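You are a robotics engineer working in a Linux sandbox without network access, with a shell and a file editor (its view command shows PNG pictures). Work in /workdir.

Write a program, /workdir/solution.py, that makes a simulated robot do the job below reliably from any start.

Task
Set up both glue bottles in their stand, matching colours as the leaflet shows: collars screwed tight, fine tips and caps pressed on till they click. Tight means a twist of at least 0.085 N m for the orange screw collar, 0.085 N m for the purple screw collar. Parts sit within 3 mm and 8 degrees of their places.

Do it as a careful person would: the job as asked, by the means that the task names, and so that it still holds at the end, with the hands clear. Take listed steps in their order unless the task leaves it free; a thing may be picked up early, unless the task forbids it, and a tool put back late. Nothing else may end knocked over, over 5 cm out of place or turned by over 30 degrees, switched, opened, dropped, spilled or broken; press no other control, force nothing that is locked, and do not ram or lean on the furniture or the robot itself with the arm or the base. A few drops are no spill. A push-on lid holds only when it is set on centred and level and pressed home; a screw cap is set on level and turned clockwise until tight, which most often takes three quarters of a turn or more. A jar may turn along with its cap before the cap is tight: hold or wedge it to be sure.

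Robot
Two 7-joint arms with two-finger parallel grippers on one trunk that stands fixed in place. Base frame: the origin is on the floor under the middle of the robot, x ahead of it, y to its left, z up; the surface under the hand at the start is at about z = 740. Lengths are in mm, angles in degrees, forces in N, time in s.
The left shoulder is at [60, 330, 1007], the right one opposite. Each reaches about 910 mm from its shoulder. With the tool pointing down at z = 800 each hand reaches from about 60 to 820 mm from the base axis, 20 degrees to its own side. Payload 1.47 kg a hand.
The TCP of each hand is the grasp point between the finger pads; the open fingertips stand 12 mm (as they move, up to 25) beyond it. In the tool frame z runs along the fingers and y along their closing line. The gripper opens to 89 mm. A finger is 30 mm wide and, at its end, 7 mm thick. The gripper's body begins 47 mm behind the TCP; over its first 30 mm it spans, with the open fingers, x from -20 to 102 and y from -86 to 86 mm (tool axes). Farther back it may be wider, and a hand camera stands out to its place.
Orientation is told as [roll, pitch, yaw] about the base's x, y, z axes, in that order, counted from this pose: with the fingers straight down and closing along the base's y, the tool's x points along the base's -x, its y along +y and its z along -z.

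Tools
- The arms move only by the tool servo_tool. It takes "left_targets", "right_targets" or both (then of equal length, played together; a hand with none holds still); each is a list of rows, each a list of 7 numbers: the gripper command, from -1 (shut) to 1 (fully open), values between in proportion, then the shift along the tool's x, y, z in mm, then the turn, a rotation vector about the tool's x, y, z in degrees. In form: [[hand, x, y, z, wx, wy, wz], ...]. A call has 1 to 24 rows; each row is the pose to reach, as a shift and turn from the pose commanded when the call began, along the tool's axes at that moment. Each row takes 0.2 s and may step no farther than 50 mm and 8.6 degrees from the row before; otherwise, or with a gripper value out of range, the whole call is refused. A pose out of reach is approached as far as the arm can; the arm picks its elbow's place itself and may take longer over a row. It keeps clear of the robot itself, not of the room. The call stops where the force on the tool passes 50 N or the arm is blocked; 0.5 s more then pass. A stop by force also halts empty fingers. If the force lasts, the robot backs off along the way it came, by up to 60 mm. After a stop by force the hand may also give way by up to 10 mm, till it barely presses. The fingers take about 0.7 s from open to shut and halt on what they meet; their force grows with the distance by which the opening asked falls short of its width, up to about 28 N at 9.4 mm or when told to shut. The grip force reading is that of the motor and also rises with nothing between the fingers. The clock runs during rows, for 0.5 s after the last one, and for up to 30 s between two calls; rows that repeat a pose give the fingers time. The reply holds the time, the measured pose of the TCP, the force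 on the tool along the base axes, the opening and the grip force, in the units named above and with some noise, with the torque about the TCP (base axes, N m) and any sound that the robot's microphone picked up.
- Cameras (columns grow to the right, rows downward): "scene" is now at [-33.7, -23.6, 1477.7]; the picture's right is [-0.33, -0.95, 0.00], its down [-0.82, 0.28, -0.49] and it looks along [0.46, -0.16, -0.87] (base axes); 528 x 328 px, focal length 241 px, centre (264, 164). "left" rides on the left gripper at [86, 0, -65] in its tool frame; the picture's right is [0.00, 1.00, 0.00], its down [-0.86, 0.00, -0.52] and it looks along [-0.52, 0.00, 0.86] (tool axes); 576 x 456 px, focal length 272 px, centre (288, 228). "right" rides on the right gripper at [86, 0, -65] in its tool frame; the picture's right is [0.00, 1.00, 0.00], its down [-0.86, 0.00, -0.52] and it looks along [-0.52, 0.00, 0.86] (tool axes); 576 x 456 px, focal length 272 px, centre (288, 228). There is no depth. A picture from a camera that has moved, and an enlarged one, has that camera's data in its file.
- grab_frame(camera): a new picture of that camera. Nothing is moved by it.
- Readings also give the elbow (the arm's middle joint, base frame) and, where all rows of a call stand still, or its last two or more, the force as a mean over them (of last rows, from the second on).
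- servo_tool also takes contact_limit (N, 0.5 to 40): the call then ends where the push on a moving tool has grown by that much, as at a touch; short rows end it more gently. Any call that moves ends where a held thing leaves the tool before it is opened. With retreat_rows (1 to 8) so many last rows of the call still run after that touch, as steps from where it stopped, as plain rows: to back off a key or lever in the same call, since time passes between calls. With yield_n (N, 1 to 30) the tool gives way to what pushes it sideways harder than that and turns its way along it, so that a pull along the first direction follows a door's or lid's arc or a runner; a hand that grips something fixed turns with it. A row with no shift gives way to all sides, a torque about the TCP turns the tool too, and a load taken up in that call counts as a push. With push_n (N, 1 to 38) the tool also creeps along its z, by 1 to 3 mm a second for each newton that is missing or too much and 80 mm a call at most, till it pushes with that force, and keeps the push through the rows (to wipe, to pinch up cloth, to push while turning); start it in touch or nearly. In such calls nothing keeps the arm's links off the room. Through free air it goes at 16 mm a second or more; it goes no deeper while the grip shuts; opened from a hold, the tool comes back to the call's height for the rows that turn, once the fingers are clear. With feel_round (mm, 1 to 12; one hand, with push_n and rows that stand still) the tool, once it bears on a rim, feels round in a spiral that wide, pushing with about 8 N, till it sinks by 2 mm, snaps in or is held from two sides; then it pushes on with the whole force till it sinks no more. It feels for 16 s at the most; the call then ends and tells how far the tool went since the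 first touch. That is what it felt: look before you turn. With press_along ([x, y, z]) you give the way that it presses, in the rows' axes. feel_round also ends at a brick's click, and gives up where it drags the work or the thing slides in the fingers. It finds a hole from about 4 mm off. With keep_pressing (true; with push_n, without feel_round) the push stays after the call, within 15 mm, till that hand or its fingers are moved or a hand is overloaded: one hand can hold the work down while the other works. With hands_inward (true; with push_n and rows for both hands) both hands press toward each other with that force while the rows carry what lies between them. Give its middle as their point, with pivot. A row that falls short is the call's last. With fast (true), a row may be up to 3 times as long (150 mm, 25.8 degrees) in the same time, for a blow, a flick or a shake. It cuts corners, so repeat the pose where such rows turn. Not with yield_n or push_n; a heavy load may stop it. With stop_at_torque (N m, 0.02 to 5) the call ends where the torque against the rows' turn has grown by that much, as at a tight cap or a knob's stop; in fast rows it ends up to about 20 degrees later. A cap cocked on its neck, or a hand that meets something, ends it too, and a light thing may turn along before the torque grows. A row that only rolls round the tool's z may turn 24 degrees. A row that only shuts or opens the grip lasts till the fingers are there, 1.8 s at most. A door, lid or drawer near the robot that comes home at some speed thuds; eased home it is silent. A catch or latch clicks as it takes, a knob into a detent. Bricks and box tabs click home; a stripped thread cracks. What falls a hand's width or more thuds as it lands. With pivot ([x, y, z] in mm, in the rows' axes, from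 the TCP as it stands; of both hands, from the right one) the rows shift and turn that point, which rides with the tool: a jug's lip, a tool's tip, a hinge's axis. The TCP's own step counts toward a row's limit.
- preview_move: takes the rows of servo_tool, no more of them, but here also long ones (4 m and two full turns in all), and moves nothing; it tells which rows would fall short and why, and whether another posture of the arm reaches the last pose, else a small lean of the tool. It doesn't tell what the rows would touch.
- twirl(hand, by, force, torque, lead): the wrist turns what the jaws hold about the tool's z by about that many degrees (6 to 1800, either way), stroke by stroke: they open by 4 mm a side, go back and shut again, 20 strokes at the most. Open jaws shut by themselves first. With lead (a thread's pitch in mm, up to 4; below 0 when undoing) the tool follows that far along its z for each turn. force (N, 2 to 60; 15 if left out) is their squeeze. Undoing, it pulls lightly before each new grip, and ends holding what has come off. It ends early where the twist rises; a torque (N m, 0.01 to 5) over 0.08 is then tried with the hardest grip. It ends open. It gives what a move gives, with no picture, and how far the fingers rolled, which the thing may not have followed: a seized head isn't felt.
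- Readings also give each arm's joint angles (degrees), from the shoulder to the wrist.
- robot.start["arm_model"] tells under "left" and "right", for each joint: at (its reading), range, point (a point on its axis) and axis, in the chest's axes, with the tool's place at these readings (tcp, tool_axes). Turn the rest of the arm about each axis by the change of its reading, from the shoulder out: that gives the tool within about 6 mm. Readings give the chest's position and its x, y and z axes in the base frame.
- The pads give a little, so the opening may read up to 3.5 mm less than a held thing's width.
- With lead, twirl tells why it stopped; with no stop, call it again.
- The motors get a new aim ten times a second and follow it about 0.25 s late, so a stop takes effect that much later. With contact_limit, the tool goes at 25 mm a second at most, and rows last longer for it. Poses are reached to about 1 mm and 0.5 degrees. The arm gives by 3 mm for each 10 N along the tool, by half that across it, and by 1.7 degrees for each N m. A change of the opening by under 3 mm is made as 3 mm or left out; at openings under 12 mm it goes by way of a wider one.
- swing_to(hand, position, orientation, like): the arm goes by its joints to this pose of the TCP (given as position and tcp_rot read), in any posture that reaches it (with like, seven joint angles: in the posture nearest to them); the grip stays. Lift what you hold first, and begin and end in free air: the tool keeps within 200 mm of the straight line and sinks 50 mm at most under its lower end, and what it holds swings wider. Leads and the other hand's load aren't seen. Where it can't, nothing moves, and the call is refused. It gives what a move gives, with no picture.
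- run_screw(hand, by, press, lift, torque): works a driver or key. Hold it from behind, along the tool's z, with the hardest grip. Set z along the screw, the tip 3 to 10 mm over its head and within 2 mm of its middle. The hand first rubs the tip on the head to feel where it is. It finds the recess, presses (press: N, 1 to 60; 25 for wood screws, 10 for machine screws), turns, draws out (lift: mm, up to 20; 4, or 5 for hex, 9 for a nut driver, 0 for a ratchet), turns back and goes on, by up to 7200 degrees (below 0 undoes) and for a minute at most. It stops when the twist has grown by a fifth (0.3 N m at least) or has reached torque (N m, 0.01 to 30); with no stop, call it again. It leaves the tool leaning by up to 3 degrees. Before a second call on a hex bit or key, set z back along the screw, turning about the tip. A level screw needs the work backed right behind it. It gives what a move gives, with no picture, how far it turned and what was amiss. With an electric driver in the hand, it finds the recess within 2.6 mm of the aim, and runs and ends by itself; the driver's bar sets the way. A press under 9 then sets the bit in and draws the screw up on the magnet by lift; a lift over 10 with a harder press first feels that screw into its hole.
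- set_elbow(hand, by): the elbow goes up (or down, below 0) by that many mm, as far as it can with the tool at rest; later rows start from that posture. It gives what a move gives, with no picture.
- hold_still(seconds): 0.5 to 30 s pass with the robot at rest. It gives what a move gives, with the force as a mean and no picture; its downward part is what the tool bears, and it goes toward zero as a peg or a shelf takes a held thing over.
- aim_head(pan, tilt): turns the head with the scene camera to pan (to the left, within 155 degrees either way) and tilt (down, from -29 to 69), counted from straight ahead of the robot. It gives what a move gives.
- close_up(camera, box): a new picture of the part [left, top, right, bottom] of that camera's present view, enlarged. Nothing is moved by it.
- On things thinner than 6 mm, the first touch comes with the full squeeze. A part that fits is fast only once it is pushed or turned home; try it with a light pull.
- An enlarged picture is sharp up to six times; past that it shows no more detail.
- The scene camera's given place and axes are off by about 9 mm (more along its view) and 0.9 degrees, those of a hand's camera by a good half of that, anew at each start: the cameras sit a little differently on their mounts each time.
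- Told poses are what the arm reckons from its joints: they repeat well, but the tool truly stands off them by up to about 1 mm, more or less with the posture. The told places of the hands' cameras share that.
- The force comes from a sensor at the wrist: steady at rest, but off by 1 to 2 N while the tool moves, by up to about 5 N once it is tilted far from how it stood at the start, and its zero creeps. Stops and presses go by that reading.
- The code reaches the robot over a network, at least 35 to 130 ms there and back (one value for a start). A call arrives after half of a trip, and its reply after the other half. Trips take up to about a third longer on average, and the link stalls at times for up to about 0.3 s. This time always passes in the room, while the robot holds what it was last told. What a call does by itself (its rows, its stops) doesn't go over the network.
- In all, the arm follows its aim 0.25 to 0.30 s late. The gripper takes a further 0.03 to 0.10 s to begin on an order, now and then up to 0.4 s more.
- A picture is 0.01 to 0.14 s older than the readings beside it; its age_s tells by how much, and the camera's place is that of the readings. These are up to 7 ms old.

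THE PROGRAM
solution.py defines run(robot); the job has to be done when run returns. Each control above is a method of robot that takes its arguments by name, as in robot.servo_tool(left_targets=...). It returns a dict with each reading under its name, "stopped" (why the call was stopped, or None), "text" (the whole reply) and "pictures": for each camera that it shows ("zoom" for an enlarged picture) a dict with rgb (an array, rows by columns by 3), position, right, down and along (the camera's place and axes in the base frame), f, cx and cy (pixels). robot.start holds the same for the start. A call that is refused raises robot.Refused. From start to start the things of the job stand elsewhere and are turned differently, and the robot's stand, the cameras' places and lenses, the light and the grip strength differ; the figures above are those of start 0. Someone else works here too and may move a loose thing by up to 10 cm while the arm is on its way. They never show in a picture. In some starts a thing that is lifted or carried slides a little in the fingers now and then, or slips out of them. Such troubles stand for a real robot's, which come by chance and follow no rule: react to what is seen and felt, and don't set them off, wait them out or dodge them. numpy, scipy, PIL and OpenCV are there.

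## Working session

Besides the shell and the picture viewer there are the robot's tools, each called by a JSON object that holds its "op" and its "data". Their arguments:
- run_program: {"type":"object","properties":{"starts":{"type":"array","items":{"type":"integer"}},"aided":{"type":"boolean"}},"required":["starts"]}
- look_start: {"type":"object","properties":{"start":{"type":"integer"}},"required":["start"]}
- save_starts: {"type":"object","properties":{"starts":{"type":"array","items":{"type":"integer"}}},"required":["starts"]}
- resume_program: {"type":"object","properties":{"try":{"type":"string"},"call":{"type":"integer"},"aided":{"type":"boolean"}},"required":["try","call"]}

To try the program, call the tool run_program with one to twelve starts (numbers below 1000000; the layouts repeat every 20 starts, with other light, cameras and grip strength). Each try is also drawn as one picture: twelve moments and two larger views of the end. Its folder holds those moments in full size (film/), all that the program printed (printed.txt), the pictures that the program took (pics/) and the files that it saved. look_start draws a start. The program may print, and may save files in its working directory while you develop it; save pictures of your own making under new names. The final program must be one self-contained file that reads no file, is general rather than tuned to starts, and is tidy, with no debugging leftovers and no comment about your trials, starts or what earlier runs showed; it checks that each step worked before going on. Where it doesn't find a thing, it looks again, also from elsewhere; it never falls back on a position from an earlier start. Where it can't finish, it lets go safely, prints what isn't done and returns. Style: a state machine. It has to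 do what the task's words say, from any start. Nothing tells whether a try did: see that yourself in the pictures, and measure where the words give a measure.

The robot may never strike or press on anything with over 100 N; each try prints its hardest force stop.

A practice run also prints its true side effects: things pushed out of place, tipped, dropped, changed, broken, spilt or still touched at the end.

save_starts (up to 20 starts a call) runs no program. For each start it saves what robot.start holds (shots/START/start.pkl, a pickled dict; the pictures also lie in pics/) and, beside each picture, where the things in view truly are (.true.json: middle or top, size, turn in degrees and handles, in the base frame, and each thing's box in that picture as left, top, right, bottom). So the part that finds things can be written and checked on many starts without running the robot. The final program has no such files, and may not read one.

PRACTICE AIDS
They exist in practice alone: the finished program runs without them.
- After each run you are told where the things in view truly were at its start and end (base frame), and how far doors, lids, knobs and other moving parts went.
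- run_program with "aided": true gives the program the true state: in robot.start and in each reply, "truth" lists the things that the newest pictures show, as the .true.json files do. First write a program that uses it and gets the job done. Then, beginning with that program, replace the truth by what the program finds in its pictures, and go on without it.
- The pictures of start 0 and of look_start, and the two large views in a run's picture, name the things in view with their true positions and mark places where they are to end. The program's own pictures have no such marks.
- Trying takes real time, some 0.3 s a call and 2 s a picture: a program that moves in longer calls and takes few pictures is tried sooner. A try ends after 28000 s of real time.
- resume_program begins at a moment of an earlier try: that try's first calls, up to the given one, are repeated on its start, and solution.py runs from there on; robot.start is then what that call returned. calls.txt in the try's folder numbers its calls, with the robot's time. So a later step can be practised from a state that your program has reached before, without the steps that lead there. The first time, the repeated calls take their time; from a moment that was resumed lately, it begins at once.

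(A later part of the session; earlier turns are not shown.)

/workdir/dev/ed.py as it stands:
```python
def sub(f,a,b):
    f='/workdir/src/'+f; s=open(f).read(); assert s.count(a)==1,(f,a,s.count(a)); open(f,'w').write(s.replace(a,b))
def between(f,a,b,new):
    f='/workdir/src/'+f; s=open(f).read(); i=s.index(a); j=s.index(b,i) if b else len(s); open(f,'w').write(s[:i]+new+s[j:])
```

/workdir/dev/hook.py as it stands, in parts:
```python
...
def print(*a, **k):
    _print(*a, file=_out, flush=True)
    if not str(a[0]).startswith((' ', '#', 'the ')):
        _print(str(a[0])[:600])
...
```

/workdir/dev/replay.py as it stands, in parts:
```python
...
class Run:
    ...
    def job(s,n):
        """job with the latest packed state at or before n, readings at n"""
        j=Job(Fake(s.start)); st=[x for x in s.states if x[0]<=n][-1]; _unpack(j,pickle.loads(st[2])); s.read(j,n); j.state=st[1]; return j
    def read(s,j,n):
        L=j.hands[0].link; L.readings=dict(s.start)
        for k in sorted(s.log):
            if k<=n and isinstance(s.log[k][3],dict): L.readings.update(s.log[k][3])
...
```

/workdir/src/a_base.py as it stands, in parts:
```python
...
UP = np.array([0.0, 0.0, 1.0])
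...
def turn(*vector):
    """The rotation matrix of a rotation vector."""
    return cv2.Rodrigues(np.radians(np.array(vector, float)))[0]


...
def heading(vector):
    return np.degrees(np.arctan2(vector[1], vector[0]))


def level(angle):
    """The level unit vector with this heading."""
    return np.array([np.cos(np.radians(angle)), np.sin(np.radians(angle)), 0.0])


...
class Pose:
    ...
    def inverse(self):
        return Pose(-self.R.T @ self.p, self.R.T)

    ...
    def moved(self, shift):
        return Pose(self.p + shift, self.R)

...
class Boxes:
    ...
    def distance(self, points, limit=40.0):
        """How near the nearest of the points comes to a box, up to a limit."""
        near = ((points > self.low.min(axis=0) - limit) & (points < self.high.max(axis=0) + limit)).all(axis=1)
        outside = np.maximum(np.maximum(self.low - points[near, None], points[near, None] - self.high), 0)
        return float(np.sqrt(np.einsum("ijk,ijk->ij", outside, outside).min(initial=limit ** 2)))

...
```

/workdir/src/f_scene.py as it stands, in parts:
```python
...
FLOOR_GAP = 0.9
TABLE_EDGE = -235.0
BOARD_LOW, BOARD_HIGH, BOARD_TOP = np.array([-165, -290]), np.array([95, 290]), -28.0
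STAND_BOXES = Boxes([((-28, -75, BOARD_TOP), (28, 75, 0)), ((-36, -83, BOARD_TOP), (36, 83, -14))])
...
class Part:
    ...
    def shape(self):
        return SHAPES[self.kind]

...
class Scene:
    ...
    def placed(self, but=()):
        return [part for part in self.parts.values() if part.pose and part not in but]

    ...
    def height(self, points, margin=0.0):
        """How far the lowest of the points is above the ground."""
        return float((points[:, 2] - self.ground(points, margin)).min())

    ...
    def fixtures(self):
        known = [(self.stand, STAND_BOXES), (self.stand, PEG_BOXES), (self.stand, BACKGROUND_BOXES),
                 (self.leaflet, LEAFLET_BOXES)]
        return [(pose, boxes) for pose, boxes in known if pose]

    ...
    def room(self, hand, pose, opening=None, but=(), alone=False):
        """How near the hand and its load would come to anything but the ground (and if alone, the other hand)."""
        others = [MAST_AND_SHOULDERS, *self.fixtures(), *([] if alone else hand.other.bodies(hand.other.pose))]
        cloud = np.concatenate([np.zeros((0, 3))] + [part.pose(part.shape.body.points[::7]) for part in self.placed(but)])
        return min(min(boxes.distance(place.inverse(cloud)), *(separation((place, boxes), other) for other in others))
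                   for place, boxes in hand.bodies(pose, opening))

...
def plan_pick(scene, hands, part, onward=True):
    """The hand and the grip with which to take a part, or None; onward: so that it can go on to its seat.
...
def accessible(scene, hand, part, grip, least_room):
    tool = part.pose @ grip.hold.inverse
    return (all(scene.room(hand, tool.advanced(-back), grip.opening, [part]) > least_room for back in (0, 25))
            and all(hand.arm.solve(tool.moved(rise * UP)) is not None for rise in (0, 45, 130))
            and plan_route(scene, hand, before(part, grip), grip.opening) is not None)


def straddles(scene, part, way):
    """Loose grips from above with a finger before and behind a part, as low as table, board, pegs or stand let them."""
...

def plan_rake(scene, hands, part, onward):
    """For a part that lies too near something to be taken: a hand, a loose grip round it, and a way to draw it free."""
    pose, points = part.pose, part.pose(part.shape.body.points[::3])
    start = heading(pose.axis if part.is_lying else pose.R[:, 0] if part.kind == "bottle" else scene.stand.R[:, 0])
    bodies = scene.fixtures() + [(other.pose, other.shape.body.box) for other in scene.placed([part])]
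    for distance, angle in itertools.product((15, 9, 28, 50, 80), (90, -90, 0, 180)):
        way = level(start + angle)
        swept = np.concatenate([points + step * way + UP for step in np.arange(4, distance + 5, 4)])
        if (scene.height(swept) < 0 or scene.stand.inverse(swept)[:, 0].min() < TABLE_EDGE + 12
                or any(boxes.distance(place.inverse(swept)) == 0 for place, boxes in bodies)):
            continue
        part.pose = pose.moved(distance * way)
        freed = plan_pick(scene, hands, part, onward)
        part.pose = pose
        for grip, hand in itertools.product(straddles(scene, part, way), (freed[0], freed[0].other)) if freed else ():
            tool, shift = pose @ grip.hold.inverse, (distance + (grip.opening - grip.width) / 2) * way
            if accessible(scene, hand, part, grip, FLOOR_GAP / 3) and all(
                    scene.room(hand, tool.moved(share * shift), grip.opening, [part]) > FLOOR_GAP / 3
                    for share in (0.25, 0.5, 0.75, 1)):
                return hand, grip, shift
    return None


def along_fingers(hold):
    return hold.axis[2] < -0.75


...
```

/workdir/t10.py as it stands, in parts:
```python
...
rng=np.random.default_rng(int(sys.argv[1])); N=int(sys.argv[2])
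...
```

```bash
cd /workdir && cat dev/replay.py dev/hook.py dev/ed.py; cat t10.py; cat runs/037_start115/printed.txt; ls runs/037_start115 runs/037_start115/film
```

```text
"""exec after off.py: rebuild views / job state from a dev run"""
import json
class Run:
    def __init__(s,name):
        s.dir='runs/'+name; D=pickle.load(open(s.dir+'/log.pkl','rb')); s.start=D['start']; s.log={e[0]:e for e in D['log']}; s.states=D['states']
        files=sorted(glob.glob(s.dir+'/pics/*.png'),key=lambda f:int(os.path.basename(f).split('_')[0]))
        calls=[n for n,e in s.log.items() if e[1] in('close_up','grab_frame') and isinstance(e[3],dict)]
        s.files=dict(zip(calls[::-1],files[::-1]))
    def picture(s,n,cam): return cv2.imread(s.files[n])[...,::-1].copy()
    def job(s,n):
        """job with the latest packed state at or before n, readings at n"""
        j=Job(Fake(s.start)); st=[x for x in s.states if x[0]<=n][-1]; _unpack(j,pickle.loads(st[2])); s.read(j,n); j.state=st[1]; return j
    def read(s,j,n):
        L=j.hands[0].link; L.readings=dict(s.start)
        for k in sorted(s.log):
            if k<=n and isinstance(s.log[k][3],dict): L.readings.update(s.log[k][3])
    def view(s,j,n):
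        s.read(j,n); _,c,a,r=s.log[n]; h={h.name:h for h in j.hands}[a['camera']]; cam='zoom' if c=='close_up' else h.name
        return View(h,dict(r['pictures'][cam],rgb=s.picture(n,cam)))
    def truth(s,n,colour,kind):
        return next((t for t in s.log[n][3].get('truth',[]) if t['name'].startswith(colour) and kind in t['name'] and 'foam' not in t['name']),None)
_h=open('dev/hook.py').read(); exec(_h[_h.index('def _unpack'):_h.index('def _wrap')])


# ==== DEV HOOK (not part of the final program)
import pickle, time, traceback, base64, sys
_out = open('dev.txt', 'w')
_print = print
def print(*a, **k):
    _print(*a, file=_out, flush=True)
    if not str(a[0]).startswith((' ', '#', 'the ')):
        _print(str(a[0])[:600])
np.set_printoptions(precision=1, suppress=True, linewidth=220)
DEV = dict(n=0, log=[], states=[], truth={}, t0=time.process_time())
_call = Link.__call__
def _logged(self, control, **a):
    DEV['n'] += 1
    try:
        r = _call(self, control, **a)
    except Trouble as t:
        DEV['log'].append((DEV['n'], control, a, str(t)))
        print('      #%d REFUSED %s' % (DEV['n'], str(t)[:230]))
        raise
    keep = {k: v for k, v in r.items() if k != 'pictures'}
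    keep['pictures'] = {c: {k: v for k, v in p.items() if k != 'rgb'} for c, p in r.get('pictures', {}).items()}
    DEV['log'].append((DEV['n'], control, a, keep))
    for t in r.get('truth', []) or []:
        DEV['truth'][t['name']] = dict(t, n=DEV['n'])
    heard = [l for l in r['text'].split('\n') if l.startswith('heard')]
    if r.get('stopped') or heard:
        print('      #%d %s %s' % (DEV['n'], str(r.get('stopped'))[:150], heard))
    if DEV.get('verbose') and control == 'servo_tool':
        h = 'left' if 'left_targets' in a else 'right'
        print('      #%d %s p%s r%s F%s T%s gap %.1f' % (DEV['n'], h[0], np.array(r[h + '_position']), np.array(r[h + '_tcp_rot']), np.array(r[h + '_ft_force']), r[h + '_torque'], r[h + '_finger_gap']))
    return r
Link.__call__ = _logged
def _true(colour, kind):
    for n, t in DEV['truth'].items():
        if n.startswith(colour) and kind in n and 'foam' not in n and DEV['n'] - t['n'] < 4:
            return t
def _cmp(colour, kind, pose):
    t, c = _true(colour, kind), pose(SHAPES[kind].body.middle)
    s = 'c%s tilt %.1f hd %.0f' % (c, pose.tilt, heading(pose.R[:, 1]) if pose.tilt < 40 else heading(pose.axis))
    return s + (' | err%s tilt %s yaw %s' % (c - t['centre'], t['tilt'], t['yaw']) if t else '')
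_best_fit = best_fit
def best_fit(scene, part, views, guesses, **o):
    s = _best_fit(scene, part, views, guesses, **o)
    print('    #%d %s %s sup %.2f miss %.2f %s' % (DEV['n'], sys._getframe(1).f_code.co_name, part, s.support, s.miss, _cmp(part.colour, part.kind, s.pose)))
    return s
_recognise = recognise
def recognise(colour, *a):
    r = _recognise(colour, *a)
    for s in r[:1] or [None]:
        print('    #%d recog %s ' % (DEV['n'], colour) + ('%s sup %.2f miss %.2f %s' % (s.kind, s.support, s.miss, _cmp(colour, s.kind, s.pose)) if s else '-'))
    return r
_press = press
def press(*a, **k):
    DEV['verbose'] = True
    try:
        r = _press(*a, **k)
    finally:
        DEV['verbose'] = False
    print('    #%d press -> %s' % (DEV['n'], r))
    return r
_shut_on = shut_on
def shut_on(hand, width):
    r = _shut_on(hand, width)
    print('    #%d shut %s gap %.1f for %.1f' % (DEV['n'], hand.name, hand.gap, width))
    return r
_roll = roll
def roll(hand, angle, *a, **k):
    r = _roll(hand, angle, *a, **k)
    print('    #%d roll %.0f -> %s z %.1f yaw %.0f twist %.3f Fz %.1f' % (DEV['n'], angle, r, hand.pose.p[2], heading(hand.pose.R[:, 1]), hand.twist, hand.push))
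    return r
def _pack(job):
    P = lambda p: p and (p.p, p.R)
    key = lambda p: p and (p.colour, p.kind)
    return dict(stand=P(job.scene.stand), leaflet=P(job.scene.leaflet),
                parts={k: dict(vars(p), pose=P(p.pose)) for k, p in job.scene.parts.items()},
                hands=[dict(mount=P(h.mount), offset=h.offset, wood_tint=h.wood_tint, opening=h.opening, load=key(h.load), hold=P(h.hold)) for h in job.hands],
                job={k: v for k, v in vars(job).items() if k not in ('hands', 'scene', 'part', 'hand', 'raking')}, part=key(job.part), hand=job.hand and job.hand.name)
def _unpack(job, d):
    P = lambda p: p and Pose(*p)
    job.scene.stand, job.scene.leaflet = P(d['stand']), P(d['leaflet'])
    for k, v in d['parts'].items():
        vars(job.scene.parts[k]).update(v, pose=P(v['pose']))
    for h, v in zip(job.hands, d['hands']):
        vars(h).update(v, mount=P(v['mount']), hold=P(v['hold']), load=job.scene.parts.get(v['load']))
    vars(job).update(d['job'])
    job.part = job.scene.parts.get(d['part'])
    job.hand = {h.name: h for h in job.hands}.get(d['hand'])
def _wrap(state):
    inner = getattr(Job, state.name.lower())
    def method(self):
        if DEV.get('resume'):
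            name, packed = DEV.pop('resume')
            _unpack(self, packed)
            return State[name]
        DEV['states'].append((DEV['n'], state.name, pickle.dumps(_pack(self))))
        if DEV.get('stop') and DEV['stop'](self, state):
            return State.FINISH
        if state is not State.CHOOSE:
            print('#%d t%.0f cpu%.0f %s %s %s' % (DEV['n'], self.hands[0].link.readings['time'], time.process_time() - DEV['t0'], state.name, self.part, self.hand and self.hand.name), flush=True)
        return inner(self)
    setattr(Job, state.name.lower(), method)
for _s in State:
    _wrap(_s)
_run = run
def run(robot):
    try:
        _run(robot)
    except Exception:
        print(traceback.format_exc())
    finally:
        start = {k: v for k, v in robot.start.items() if k != 'pictures'}
        start['pictures'] = {c: dict(p, rgb=np.zeros((*np.shape(p['rgb'])[:2], 0))) for c, p in robot.start.get('pictures', {}).items()}
        pickle.dump(dict(start=start, log=DEV['log'], states=DEV['states']), open('log.pkl', 'wb'))
def sub(f,a,b):
    f='/workdir/src/'+f; s=open(f).read(); assert s.count(a)==1,(f,a,s.count(a)); open(f,'w').write(s.replace(a,b))
def between(f,a,b,new):
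    f='/workdir/src/'+f; s=open(f).read(); i=s.index(a); j=s.index(b,i) if b else len(s); open(f,'w').write(s[:i]+new+s[j:])
exec(open('t3.py').read().split("if __name__")[0])
import collections
rng=np.random.default_rng(int(sys.argv[1])); N=int(sys.argv[2])
TYPES={'bottle':[(0,0),(90,0),(90,90)],'collar':[(0,0),(90,0),(139,0)],'tip':[(0,0),(90,0),(102,0)],'cap':[(0,0),(90,0),(180,0)]}
want=sys.argv[3:] 
res=collections.defaultdict(collections.Counter); bad=[]
scenes=[scene_of(r) for r in RUNS[::2]]
for kind,types in TYPES.items():
  for tilt,spin in types:
    if want and '%s%d'%(kind,tilt) not in want: continue
    for i in range(N):
        si=rng.integers(len(scenes)); sc,hands=scenes[si]
        saved={k:p.pose for k,p in sc.parts.items()}
        p=sc.parts[COLOURS[rng.integers(2)],kind]
        for q in sc.parts.values():
            if q is p: break
            q.pose=sc.seat(q); q.fitted=True
        while True:
            R=turn(0,0,rng.uniform(0,360))@turn(0,tilt,0)@turn(0,0,spin)
            pose=Pose(sc.stand([rng.uniform(-205,60),rng.uniform(-260,260),0]),R); pts=pose(p.shape.body.points)
            pose=pose.moved(-sc.height(pts)*UP); pts=pose(p.shape.body.points); g=sc.ground(pts)
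            if np.ptp(g)==0 and min(b.distance(f.inverse(pts)) for f,b in sc.fixtures())>0.5 and all(q.shape.body.box.distance(q.pose.inverse(pts))>1 for q in sc.placed([p])): break
        p.pose=pose
        for h in hands: parked(h); setgap(h,89); h.load=None
        out=''; t0=time.time()
        for rnd in range(3):
            for onward in (True,False):
                ch=plan_pick(sc,hands,p,onward); rk=None if ch else plan_rake(sc,hands,p,onward)
                if ch or rk: break
            if rk: out+='rake '; p.pose=p.pose.moved(rk[2]-(rk[1].opening-rk[1].width)/2*unit(rk[2])); continue
            if not ch: out+='NONE'; break
            h,g=ch; tool=p.pose@g.hold.inverse; setgap(h,g.opening)
            if not plan_route(sc,h,before(p,g)): out+='NOROUTE'; break
            setgap(h,g.width); h.load=p; h.hold=g.hold; p.pose=None
            try: setpose(h,tool.moved(45*UP))
            except AssertionError: out+='NOLIFT'; break
            def first(goals):
                for o in goals:
                    if plan_route(sc,h,o): return o
            if onward and along_fingers(g.hold): out+='direct'; break
            if onward:
                o=first(offers(sc,h))
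                if o: out+='handover'; break
                out+='nooffer '
            o=first(t.moved(30*UP) for t in resting_places(sc,h))
            if not o: out+='NOREST'; break
            p.pose=o.moved(-30*UP)@h.hold; p.pose=p.pose.moved(-sc.height(p.pose(p.shape.body.points))*UP); out+='relay '; h.load=None; parked(h); setgap(h,89)
        res[kind,tilt,spin][out]+=1
        if time.time()-t0>15: print('slow',kind,out,round(time.time()-t0))
        if not out.endswith(('direct','handover')): bad.append((kind,tilt,out,si,sc.stand.inverse(pose(p.shape.body.middle)).round().tolist(),round(heading(pose.axis))))
        for k,q in sc.parts.items(): q.pose=saved[k]; q.fitted=False
        for h in hands: h.load=None
    print(kind,tilt,spin,dict(res[kind,tilt,spin]),flush=True)
for b in bad[:30]: print(b)
ALIGN: the purple bottle slipped out
PICK: no grip fits the purple bottle where it is
PICK: no grip fits the purple bottle where it is
PICK: no grip fits the purple bottle where it is
PICK: no grip fits the purple bottle where it is
PICK: no grip fits the purple bottle where it is
PICK: no grip fits the purple bottle where it is
PICK: no grip fits the purple bottle where it is
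PICK: no grip fits the purple bottle where it is
PICK: no grip fits the purple bottle where it is
PICK: no grip fits the purple bottle where it is
PICK: no grip fits the purple bottle where it is
PICK: no grip fits the purple bottle where it is
PICK: no grip fits the purple bottle where it is
not done: purple bottle, purple collar, purple tip, purple cap
runs/037_start115:
calls.txt
dev.txt
film
film.png
log.pkl
pics
printed.txt
solution.py

runs/037_start115/film:
00_0s.png
01_40s.png
02_78s.png
03_117s.png
04_166s.png
05_231s.png
06_320s.png
07_441s.png
08_604s.png
09_713s.png
10_833s.png
11_955s.png
```

View /workdir/runs/037_start115/film.png

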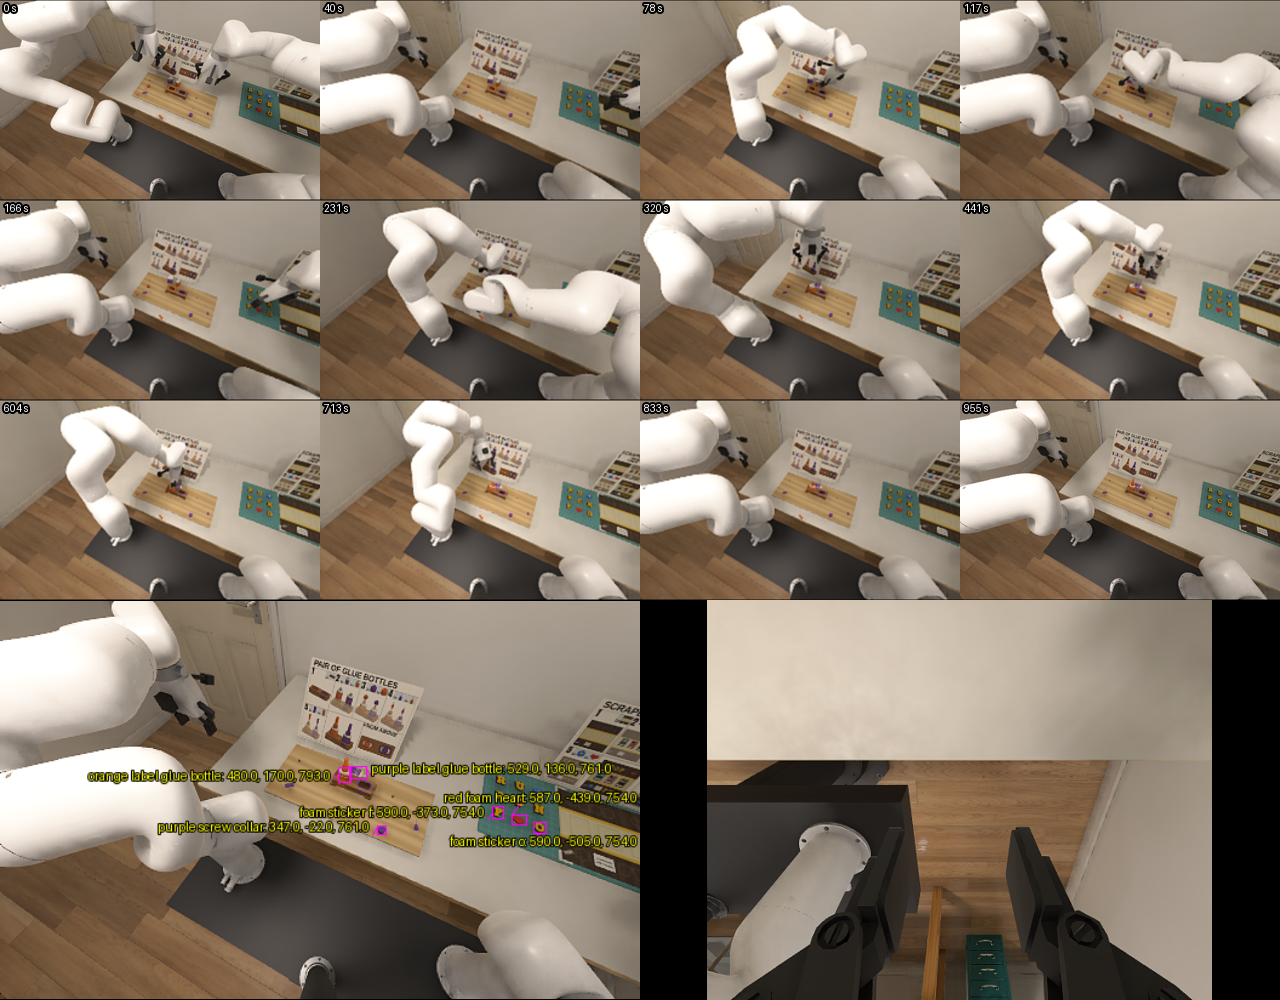

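```bash
cd /workdir && cat src/e_parts.py | head -120; cat dev/off.py; head -40 t3.py; grep -n "" runs/037_start115/dev.txt | sed -n 20,75p | cut -c1-200
```

```text
# ----------------------------------------------------------------------------------------------- the parts

SURE = 0.62     # the share of its outline that a part must show to be recognised


class Surface:
    """A stack of rings, each given by its height and its radius, or its half widths along x and y."""

    SIDES = 32

    def __init__(self, *profile):
        angles = (np.arange(self.SIDES) + 0.5) * 2 * np.pi / self.SIDES
        circle = np.c_[np.cos(angles), np.sin(angles)]
        oval = np.sign(circle) * abs(circle) ** 0.78
        rings = np.array([np.c_[size * (oval if len(size) == 2 else circle), np.full(self.SIDES, height)]
                          for height, *size in profile])
        beside = np.roll(rings, -1, axis=1)
        self.faces = np.stack([rings[:-1], beside[:-1], beside[1:], rings[1:]], axis=2).reshape(-1, 4, 3)
        self.normals = np.cross(self.faces[:, 2] - self.faces[:, 0], self.faces[:, 3] - self.faces[:, 1])
        numbers = np.pad(np.arange(len(self.faces)).reshape(-1, self.SIDES), ((1, 1), (0, 0)), constant_values=-1)
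        starts = np.r_[rings, rings[:-1]].reshape(-1, 3)
        ways = np.r_[beside, rings[1:]].reshape(-1, 3) - starts
        sides = np.c_[np.r_[numbers[1:], np.roll(numbers[1:-1], 1, axis=1)].ravel(),
                      np.r_[numbers[:-1], numbers[1:-1]].ravel()]
        counts = np.ceil(np.linalg.norm(ways, axis=1) / 1.5).astype(int)
        shares = np.concatenate([(np.arange(count) + 0.5) / count for count in counts if count])
        edge = np.repeat(np.arange(len(starts)), counts)
        self.points = starts[edge] + shares[:, None] * ways[edge]
        self.tangents, self.sides = unit(ways[edge]), sides[edge]
        self.rings, self.top = rings, rings[-1, 0, 2]
        self.box = Boxes([(rings.min(axis=(0, 1)), rings.max(axis=(0, 1)))])
        self.middle = (self.box.low[0] + self.box.high[0]) / 2

    def widths(self, heights, direction):
        return np.interp(heights, self.rings[:, 0, 2], 2 * (self.rings[:, :, :2] @ unit(direction[:2])).max(axis=1))

    def facing(self, view, pose):
        return ((pose.inverse(view.camera.p) - self.faces[:, 0]) * self.normals).sum(axis=1) > 0

    def mask(self, view, pose):
        """The pixels that the surface covers."""
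        mask = np.zeros(view.size[::-1], np.uint8)
        corners = view.project(pose(self.faces[self.facing(view, pose)]))
        for face in np.round(16 * np.clip(corners, -2000, 3000)).astype(np.int32):
            cv2.fillConvexPoly(mask, face, 1, shift=4)
        return mask

    def outline(self, view, pose, blinds=(), covered=0):
        """The outline that is neither hidden nor on covered pixels: points of the part, pixels, outward normals."""
        lit = np.r_[self.facing(view, pose), False][self.sides].astype(int)
        sense = lit[:, 0] - lit[:, 1]
        points, tangents = self.points[sense != 0], (self.tangents * sense[:, None])[sense != 0]
        pixels = view.project(pose(points))
        along = view.project(pose(points + 0.1 * tangents)) - pixels
        normals = unit(along)[:, ::-1] * [-1, 1]
        keep = view.shows(pose(points), blinds) & (np.linalg.norm(along, axis=1) > 0.02 * view.scale(pose.p))
        if keep.any():
            keep &= sample(self.mask(view, pose) | covered, [pixels + 2.5 * normals])[0] == 0
        return points[keep], pixels[keep], normals[keep]


@dataclass(frozen=True)
class Shape:
    """A kind of part.  Heights are along its axis, from its mouth."""
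    body: Surface
    paint: Surface      # the share of the body that has the part's colour
    side_edge: float    # the height up to which a hand covers it that grips it from the side
    end_depth: float    # the height down to which a hand covers it that grips it along its axis
    seat: float         # the height at which it ends on the part below
    entry: float        # how far above its seat it first meets that part
    home: float         # how near to its seat it must look
    most_skew: float    # how far off the fingers' direction it may be held while it is fitted
    rests: tuple        # the tilts, each with a turn about its axis, in which it may come to rest
    round: bool = True


def round_surfaces(*profile, needle=()):
    return [Surface((0, 0.0), *rings, (rings[-1][0], 0.0)) for rings in ([*profile, *needle], profile)]


SHAPES = {
    "bottle": Shape(Surface((0, 0.0), (0, 11.5, 20), (3, 12.7, 21.25), (55, 12.7, 21.25), (60, 11.3, 18),
                            (63.5, 8.5, 11.5), (64.5, 7.1), (77, 7.1), (77, 0.0)),
                    Surface((7.9, 12.7, 21.25), (52.7, 12.7, 21.25)),
                    side_edge=30, end_depth=37, seat=-22, entry=22, home=2, most_skew=12,
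                    rests=((0, 0), (90, 0), (90, 90)), round=False),
    "collar": Shape(*round_surfaces((0, 12.4), (14.9, 12.4), (16, 11.4), (16, 3.15), (22.8, 3.15), (24, 2.3)),
                    side_edge=5.5, end_depth=3, seat=64.7, entry=13, home=1.5, most_skew=10,
                    rests=((0, 0), (90, 0), (139, 0))),
    "tip": Shape(*round_surfaces((0, 6.75), (9.6, 6.75), (10, 6.4), (10, 4.6), (17, 4.6), (21, 2.05),
                                 needle=[(21, 0.6), (37, 0.6)]),
                 side_edge=7.5, end_depth=11, seat=15.7, entry=8.3, home=2, most_skew=7, rests=((0, 0), (90, 0))),
    "cap": Shape(*round_surfaces((0, 7.5), (12, 7.5), (13, 7.0), (31.5, 7.0), (33, 6.0)),
                 side_edge=9, end_depth=12.8, seat=10.2, entry=27, home=2, most_skew=7,
                 rests=((0, 0), (90, 0), (180, 0))),
}


@dataclass(frozen=True)
class Sighting:
    """A part as fitted to pictures; support is the share of its outline that they bear out."""
    kind: str
    pose: Pose
    support: float
    miss: float

    @property
    def merit(self):
        return self.support - self.miss


def edge_equations(view, colour, outline, pose, middle, span, fine):
    """For each outline point: how a shift and a turn move it, how far off its edge is, and whether it has one."""
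    points, pixels, normals = outline
    scale, tint = view.scale(middle), view.tints[colour]
    offsets = find_edges(view.rgb if fine else tint, pixels, normals, max(span * scale, 2))[0]
    inside, outside = sample(tint, [pixels + (offsets + way * (1.5 + 0.7 * scale))[:, None] * normals for way in (-1, 1)])
    outward = unit(view.rays(pixels + normals) - view.rays(pixels))
"""offline harness: exec the src parts, build Views from logs"""
import sys,os,pickle,glob,time
os.chdir('/workdir')
for f in sorted(glob.glob('src/*.py')): exec(compile(open(f).read(),f,'exec'),globals())
np.set_printoptions(precision=2,suppress=True,linewidth=220)
RUNS=sorted(glob.glob('runs/02[345]_start*'),key=lambda r:int(r.split('start')[1])%20)
class Fake:
    def __init__(s,start): s.start=start
def load(run):
    D=pickle.load(open(run+'/log.pkl','rb'))
    L=Link(Fake(D['start'])); H={n:Hand(L,n) for n in('left','right')}
    H['left'].other=H['right']; H['right'].other=H['left']
    V=[]
    for e in D['log']:
        L.readings.update(e['readings']); pic=dict(e['pic']); pic['rgb']=cv2.imdecode(pic['rgb'],1)
        v=View(H[e['cam']],pic); v.tag=e['tag']; V.append(v)
    return H,V,D.get('truth')
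def show(ims,n=4,w=2000,path='v/a.png'):
    ims=[np.clip(i,0,255).astype('u1') for i in ims]
    ims=[cv2.cvtColor(i,cv2.COLOR_GRAY2RGB) if i.ndim==2 else i for i in ims]
    h,ww=max(i.shape[0] for i in ims),max(i.shape[1] for i in ims)
    ims=[cv2.copyMakeBorder(i,0,h-i.shape[0],0,ww-i.shape[1],cv2.BORDER_CONSTANT) for i in ims]
    while len(ims)%n: ims.append(ims[0]*0)
    im=np.vstack([np.hstack(ims[i:i+n]) for i in range(0,len(ims),n)])[...,::-1]
    s=min(1,w/im.shape[1]); cv2.imwrite(path,cv2.resize(im,None,fx=s,fy=s,interpolation=cv2.INTER_AREA))
def label(im,t,y=15):
    im=np.ascontiguousarray(np.clip(im,0,255).astype('u1')); cv2.putText(im,t,(5,y),0,.55,(0,160,0),2); return im
def calibrated(r):
    H,V,T=load(r); p,R,val=pickle.load(open('dev/cal.pkl','rb'))[r]
    c=Calibration(list(H.values()),[v for v in V if v.tag=='stand'],Pose(p,R)); c.apply(val); c.measure_wood(Pose(p,R))
    return H,V,T,Pose(p,R)
def kind_of(n): return [k for k in KINDS if k in n][0]
def draw(v,kind,pose,blinds=(),im=None,col=(0,255,0),surf='paint'):
    im=np.ascontiguousarray(np.clip(v.rgb,0,255).astype('u1')) if im is None else im
    _,px,n=getattr(SHAPES[kind],surf).outline(v,pose,blinds)
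    for q,m in zip(px,n): cv2.line(im,tuple((q*16).astype(int).tolist()),tuple(((q+2*m)*16).astype(int).tolist()),col,1,cv2.LINE_AA,4)
    return im
def blinds_of(V,st):
    lv=[v for v in V if v.tag=='leaflet']
    lf=find_leaflet(np.concatenate([stereo_points(a,b) for a,b in zip(lv,lv[1:]) if a.hand is b.hand]),st,740)
    return [(st,Boxes([((-28,-75,-28),(28,75,0)),((-36,-83,-28),(36,83,-14))])),(lf,Boxes([((-150,-225,0),(4,225,306))]))],lf
exec(open('dev/off.py').read())
SC=pickle.load(open('dev/scenes.pkl','rb'))
def setpose(h,pose):
    q=h.arm.solve(pose); assert q is not None
    L=h.link.readings; L[h.name+'_position']=pose.p+h.offset; L[h.name+'_tcp_rot']=Rotation.from_matrix(pose.R@TOOL_ZERO).as_euler('xyz',degrees=True); L[h.name+'_joint angles']=q
def setgap(h,g): h.link.readings[h.name+'_finger_gap']=g; h.opening=g
def parked(h): setpose(h,Pose(np.array([290.,560*h.side,1020]),tool_down(0)))
def scene_of(r):
    H,V,T,st=calibrated(r); a,b,c=SC[r]
    sc=Scene(); sc.stand=Pose(*a); sc.leaflet=Pose(*b)
    for k,p in sc.parts.items():
        if c[k]: p.pose=Pose(*c[k])
        else:
            t=[t for n,t in T.items() if n.startswith(p.colour) and p.kind in n and 'foam' not in n][0]
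            R=turn(0,0,t['yaw']+90)@turn(0,t['tilt'],0); p.pose=Pose(np.array(t['centre'],float)-R@p.shape.body.middle,R)
    return sc,list(H.values())
if __name__=='__main__':
  for r in RUNS:
    sc,hands=scene_of(r); s=''; t0=time.time()
    for p in sc.parts.values():
        for h in hands: parked(h); setgap(h,89); h.load=None
        try:
            ch=plan_pick(sc,hands,p); go=True
            if not ch:
                rk=plan_rake(sc,hands,p,True) or (not plan_pick(sc,hands,p,False) and plan_rake(sc,hands,p,False))
                if rk:
                    s+=' | ##RAKE %s %s'%(rk[0].name[0],rk[2]); p.pose=p.pose.moved(rk[2]-5*unit(rk[2])); ch=plan_pick(sc,hands,p)
            if not ch: ch=plan_pick(sc,hands,p,False); go=False
            if not ch: raise Trouble('no grip')
            h,g=ch; tool=p.pose@g.hold.inverse
            room=sc.room(h,tool,g.opening,[p]); w,l=pinch(p.shape,g.hold)
            s+=' | %s%s %s%s ln%d r%d L%.0f'%(p.colour[0],p.kind[:2],h.name[0],'' if go else '!!RELAY',round(angle_between(tool.axis,-UP)),room,l)
            setgap(h,g.opening); plan_route(sc,h,tool.advanced(-50))
            setgap(h,g.width); h.load=p; h.hold=g.hold; p.pose=None
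            if not along_fingers(g.hold):
                s+=' a' if g.hold.axis[0]>0 else ''
                o=next(offers(sc,h),None)
                if o is None: s+=' !!NOOFFER'
        except Trouble as e: s+=' | !!%s %s'%(p,e)
        p.pose=sc.seat(p); p.fitted=True
20:    #148 measure_hold orange bottle sup 0.83 miss 0.17 c[480. 171. 832.] tilt 0.2 hd -90 | err[0. 1. 1.] tilt 0 yaw 90.0
21:    #151 measure_hold orange bottle sup 0.79 miss 0.16 c[479.9 169.6 819.9] tilt 0.2 hd -90 | err[ 0.9  0.6 -0.1] tilt 0 yaw 90.0
22:#152 t230 cpu15 STAND_IN orange bottle left
23:      #153 l p[479.9 169.4 841.1] r[  0.2  -0.4 -90.4] F[0.  0.  0.3] T[0.01, 0.01, 0.0] gap 24.8
24:      #154 l p[479.5 169.6 837.9] r[ -0.5  -0.2 -90.4] F[ 0.   0.1 -0.3] T[-0.01, 0.01, 0.0] gap 24.8
25:      #155 l p[479.4 169.3 836.1] r[  0.    0.  -89.9] F[ 0.  -0.1 -0.2] T[0.02, 0.0, 0.0] gap 24.8
26:      #156 l p[480.  169.8 833.4] r[  0.3  -0.4 -90.4] F[-0.1  0.  -0.1] T[0.0, -0.01, 0.0] gap 24.8
27:      #157 l p[479.8 169.6 830.8] r[ -0.4  -0.2 -90.4] F[0.2 0.  0. ] T[0.01, 0.03, 0.0] gap 24.8
28:      #158 l p[479.4 169.3 828.3] r[  0.1   0.  -89.9] F[ 0.  -0.3 -0.3] T[0.06, 0.0, 0.0] gap 24.8
29:      #159 l p[479.3 169.9 825.4] r[ -0.4  -0.2 -90.4] F[-0.1 -0.3  0. ] T[0.04, 0.0, 0.0] gap 24.8
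30:      #160 l p[479.8 169.6 823.6] r[ -0.1  -0.3 -90.1] F[-0.1 -0.1  0.2] T[0.01, -0.01, 0.0] gap 24.8
31:      #161 l p[479.6 169.7 820.8] r[ -0.1  -0.3 -90.1] F[0.4 0.1 0. ] T[-0.02, 0.06, 0.0] gap 24.8
32:      #162 l p[479.5 169.7 818.7] r[ -0.1  -0.3 -90.1] F[ 0.5 -0.1 -0.3] T[0.02, 0.08, 0.0] gap 24.8
33:      #163 l p[479.9 169.6 817.4] r[ -0.1  -0.2 -90.1] F[ 0.5 -0.2  1.9] T[0.05, 0.06, 0.0] gap 24.8
34:      #164 l p[480.  169.5 817.3] r[ -0.1  -0.2 -90.1] F[-1.3 -0.7  8. ] T[0.14, 0.17, 0.03] gap 24.8
35:      #165 l p[479.8 170.1 817.4] r[  0.   -0.3 -90.1] F[ 0.6 -1.   2.7] T[0.03, 0.05, -0.01] gap 24.8
36:      #166 l p[478.7 169.8 817.6] r[ -0.1  -0.2 -90.1] F[0.4 0.1 0.6] T[0.08, 0.03, 0.0] gap 24.8
37:    #166 press -> (False, np.float64(0.012775312559142549))
38:#168 t247 cpu15 CHECK orange bottle left
39:    #178 check orange bottle sup 0.84 miss 0.14 c[479.  169.4 793.4] tilt 0.5 hd 89 | err[-0.  -0.6  0.4] tilt 0 yaw 89.0
40:the orange bottle is in its place
41:#178 t260 cpu15 FIND purple bottle left
42:    #184 recog purple bottle sup 0.89 miss 0.15 c[544.9 210.9 787.3] tilt 0.1 hd 109 | err[-0.1 -0.1  0.3] tilt 0 yaw 108.0
43:#184 t267 cpu16 PICK purple bottle left
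44:    #189 reach_for purple bottle sup 0.86 miss 0.16 c[544.8 210.9 787.6] tilt 0.1 hd 109 | err[-0.2 -0.1  0.6] tilt 0 yaw 108.0
45:    #194 shut left gap 25.2 for 25.3
46:#195 t284 cpu16 ALIGN purple bottle left
47:      #197 stopped (left hand): the held thing left the tool; the commanded pose is now the measured one ['heard: thud']
48:ALIGN: the purple bottle slipped out
49:#197 t286 cpu16 RECOVER purple bottle left
50:#198 t288 cpu16 CHECK purple bottle left
51:    #206 check purple bottle sup 0.21 miss 0.39 c[483.4  98.7 796.3] tilt 8.6 hd 87 | err[-45.6 -37.3  35.3] tilt 90 yaw -180.0
52:#206 t300 cpu17 FIND purple bottle left
53:    #250 recog orange collar sup 0.78 miss 0.21 c[477.3 102.7 771.3] tilt 133.2 hd 151 | err[  39.3 -242.3   10.3] tilt 0 yaw -14.0
54:    #250 recog orange -
55:    #250 recog purple bottle sup 0.93 miss 0.11 c[528.9 136.2 761.5] tilt 89.6 hd -90 | err[-0.1  0.2  0.5] tilt 90 yaw -180.0
56:    #256 recog orange -
57:    #256 recog purple bottle sup 0.89 miss 0.13 c[529.  136.  761.3] tilt 89.6 hd -90 | err[ 0.  -0.   0.3] tilt 90 yaw -180.0
58:#256 t378 cpu20 PICK purple bottle left
59:PICK: no grip fits the purple bottle where it is
60:#258 t384 cpu21 RECOVER purple bottle left
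61:#258 t384 cpu21 FIND purple bottle left
62:    #264 recog orange -
63:    #264 recog purple bottle sup 0.86 miss 0.17 c[529.3 136.  761.9] tilt 89.6 hd -90 | err[0.3 0.  0.9] tilt 90 yaw -180.0
64:#264 t392 cpu22 PICK purple bottle left
65:PICK: no grip fits the purple bottle where it is
66:#266 t396 cpu22 RECOVER purple bottle left
67:#266 t396 cpu22 FIND purple bottle left
68:    #272 recog orange -
69:    #272 recog purple bottle sup 0.88 miss 0.15 c[529.3 135.9 761.7] tilt 89.5 hd -90 | err[ 0.3 -0.1  0.7] tilt 90 yaw -180.0
70:#272 t404 cpu23 PICK purple bottle left
71:PICK: no grip fits the purple bottle where it is
72:#274 t409 cpu23 RECOVER purple bottle left
73:#274 t409 cpu23 FIND purple bottle left
74:    #280 recog orange -
75:    #280 recog orange -
```

```bash
cd /workdir && python - <<'E'
s=open('t10.py').read()
old=s[s.index("        while True:\n"):s.index("        p.pose=pose\n")]
new='''        while True:
            side=rng.choice([0,180,0,180,90,270]); out=level(heading(sc.stand.R[:,0])+side)
            yaw=heading(out)+rng.choice([90,-90])+(rng.normal(0,6) if rng.random()<.5 else rng.uniform(0,360))
            R=turn(0,0,yaw)@turn(0,tilt,0)@turn(0,0,spin)
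            c=sc.stand.p+out*150+np.cross(UP,out)*rng.uniform(-1,1)*(85 if side in(0,180) else 35)
            pose=Pose(c-R@p.shape.body.middle,R); pts=pose(p.shape.body.points)
            pose=pose.moved((sc.stand.p[2]+BOARD_TOP-pts[:,2].min())*UP); pts=pose(p.shape.body.points)
            for _ in range(200):
                d=STAND_BOXES.distance(sc.stand.inverse(pts))
                if d<0.6: break
                pose=pose.moved(-out*max(d-.4,.2)); pts=pose(p.shape.body.points)
            pose=pose.moved(out*rng.choice([0,0,2,5,10])); pts=pose(p.shape.body.points)
            if d<0.6 and min(b.distance(f.inverse(pts)) for f,b in sc.fixtures())>0.1 and all(q.shape.body.box.distance(q.pose.inverse(pts))>1 for q in sc.placed([p])): break
'''
open('t19.py','w').write(s.replace(old,new))
E
(timeout 560 python t19.py 1 14 bottle0 bottle90 collar0 collar90 collar139 > v/t19a.txt 2>&1 &) ; timeout 560 python t19.py 2 14 tip0 tip90 cap0 cap90 cap180 > v/t19b.txt 2>&1; sleep 5; cat v/t19a.txt v/t19b.txt
```

```text
bottle 0 0 {'direct': 14}
slow bottle rake handover 24
slow bottle rake handover 21
slow bottle NONE 27
bottle 90 0 {'handover': 5, 'rake handover': 7, 'NONE': 2}
slow bottle rake handover 15
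bottle 90 90 {'handover': 8, 'rake handover': 5, 'NONE': 1}
collar 0 0 {'direct': 11, 'rake direct': 3}
slow collar rake handover 16
slow collar rake handover 26
slow collar rake handover 19
slow collar rake handover 25
slow collar rake handover 36
slow collar rake handover 17
slow collar rake rake handover 52
collar 90 0 {'rake handover': 10, 'rake rake handover': 1, 'handover': 2, 'NONE': 1}
collar 139 0 {'handover': 5, 'NONE': 2, 'rake handover': 7}
('bottle', 90, 'NONE', np.int64(0), [-61.0, -22.0, -15.0], 95)
('bottle', 90, 'NONE', np.int64(1), [-1.0, -124.0, -15.0], -152)
('bottle', 90, 'NONE', np.int64(7), [-11.0, 99.0, -7.0], -169)
('collar', 90, 'NONE', np.int64(2), [13.0, -101.0, -16.0], 18)
('collar', 139, 'NONE', np.int64(2), [51.0, -14.0, -17.0], -88)
('collar', 139, 'NONE', np.int64(2), [49.0, 13.0, -17.0], 86)
tip 0 0 {'direct': 6, 'rake direct': 8}
tip 90 0 {'rake handover': 11, 'NONE': 3}
slow cap rake direct 26
slow cap relay handover 36
cap 0 0 {'direct': 9, 'rake direct': 4, 'relay handover': 1}
slow cap rake handover 18
slow cap rake handover 24
slow cap rake handover 26
slow cap rake handover 19
slow cap rake handover 26
slow cap rake handover 28
slow cap rake handover 30
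cap 90 0 {'rake handover': 10, 'NONE': 1, 'handover': 3}
```

```bash
cd /workdir && cat v/t19b.txt | tail -12; python - <<'E'
import sys; sys.path.insert(0,'dev')
from ed import *
sub('f_scene.py','''def plan_rake(scene, hands, part, onward):
    """For a part that lies too near something to be taken: a hand, a loose grip round it, and a way to draw it free."""
''','''def plan_rake(scene, hands, part, onward):
    """For a part that lies too near something to be taken: a hand, a grip round it, and a way to draw it free."""
''')
between('f_scene.py','''    for distance, angle in itertools.product((15, 9, 28, 50, 80), (90, -90, 0, 180)):''','''def along_fingers(hold):''','''    for distance, angle in itertools.product((15, 9, 28, 50, 80, 120), (90, -90, 0, 180)):
        way = level(start + angle)
        swept = np.concatenate([points + step * way + UP for step in np.arange(4, distance + 5, 4)])
        if (scene.height(swept) < 0 or scene.stand.inverse(swept)[:, 0].min() < TABLE_EDGE + 12
                or any(boxes.distance(place.inverse(swept)) == 0 for place, boxes in bodies)):
            continue
        part.pose = pose.moved(distance * way)
        freed = plan_pick(scene, hands, part, onward)
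        part.pose = pose
        closings = (way,) if part.kind == "tip" else (way, np.cross(UP, way))
        grips = (grip for closing in closings for grip in straddles(scene, part, closing))
        for grip, hand in itertools.product(grips, (freed[0], freed[0].other)) if freed else ():
            tool, shift = pose @ grip.hold.inverse, (distance + (grip.opening - grip.width) / 2) * way
            if accessible(scene, hand, part, grip, FLOOR_GAP / 3) and all(
                    scene.room(hand, tool.moved(share * shift), grip.opening, [part]) > FLOOR_GAP / 3
                    for share in (0.25, 0.5, 0.75, 1)):
                return hand, grip, shift
    return None


''')
E
cat > t20.py <<'E'
exec(open('dev/off.py').read()); exec(open('dev/replay.py').read())
R=Run('037_start115'); j=R.job(258); sc=j.scene; p=sc.parts['purple','bottle']
t0=time.time(); r=plan_rake(sc,j.hands,p,True); print(time.time()-t0)
if r: print(r[0].name,r[1].width,r[1].opening,(p.pose@r[1].hold.inverse).p,(p.pose@r[1].hold.inverse).R[:,1],r[2])
print(sc.stand.inverse(sc.leaflet.p))
E
python t20.py
```

```text
tip 90 0 {'rake handover': 11, 'NONE': 3}
slow cap rake direct 26
slow cap relay handover 36
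cap 0 0 {'direct': 9, 'rake direct': 4, 'relay handover': 1}
slow cap rake handover 18
slow cap rake handover 24
slow cap rake handover 26
slow cap rake handover 19
slow cap rake handover 26
slow cap rake handover 28
slow cap rake handover 30
cap 90 0 {'rake handover': 10, 'NONE': 1, 'handover': 3}
0.028080463409423828
[138.72  77.14 -37.12]
```

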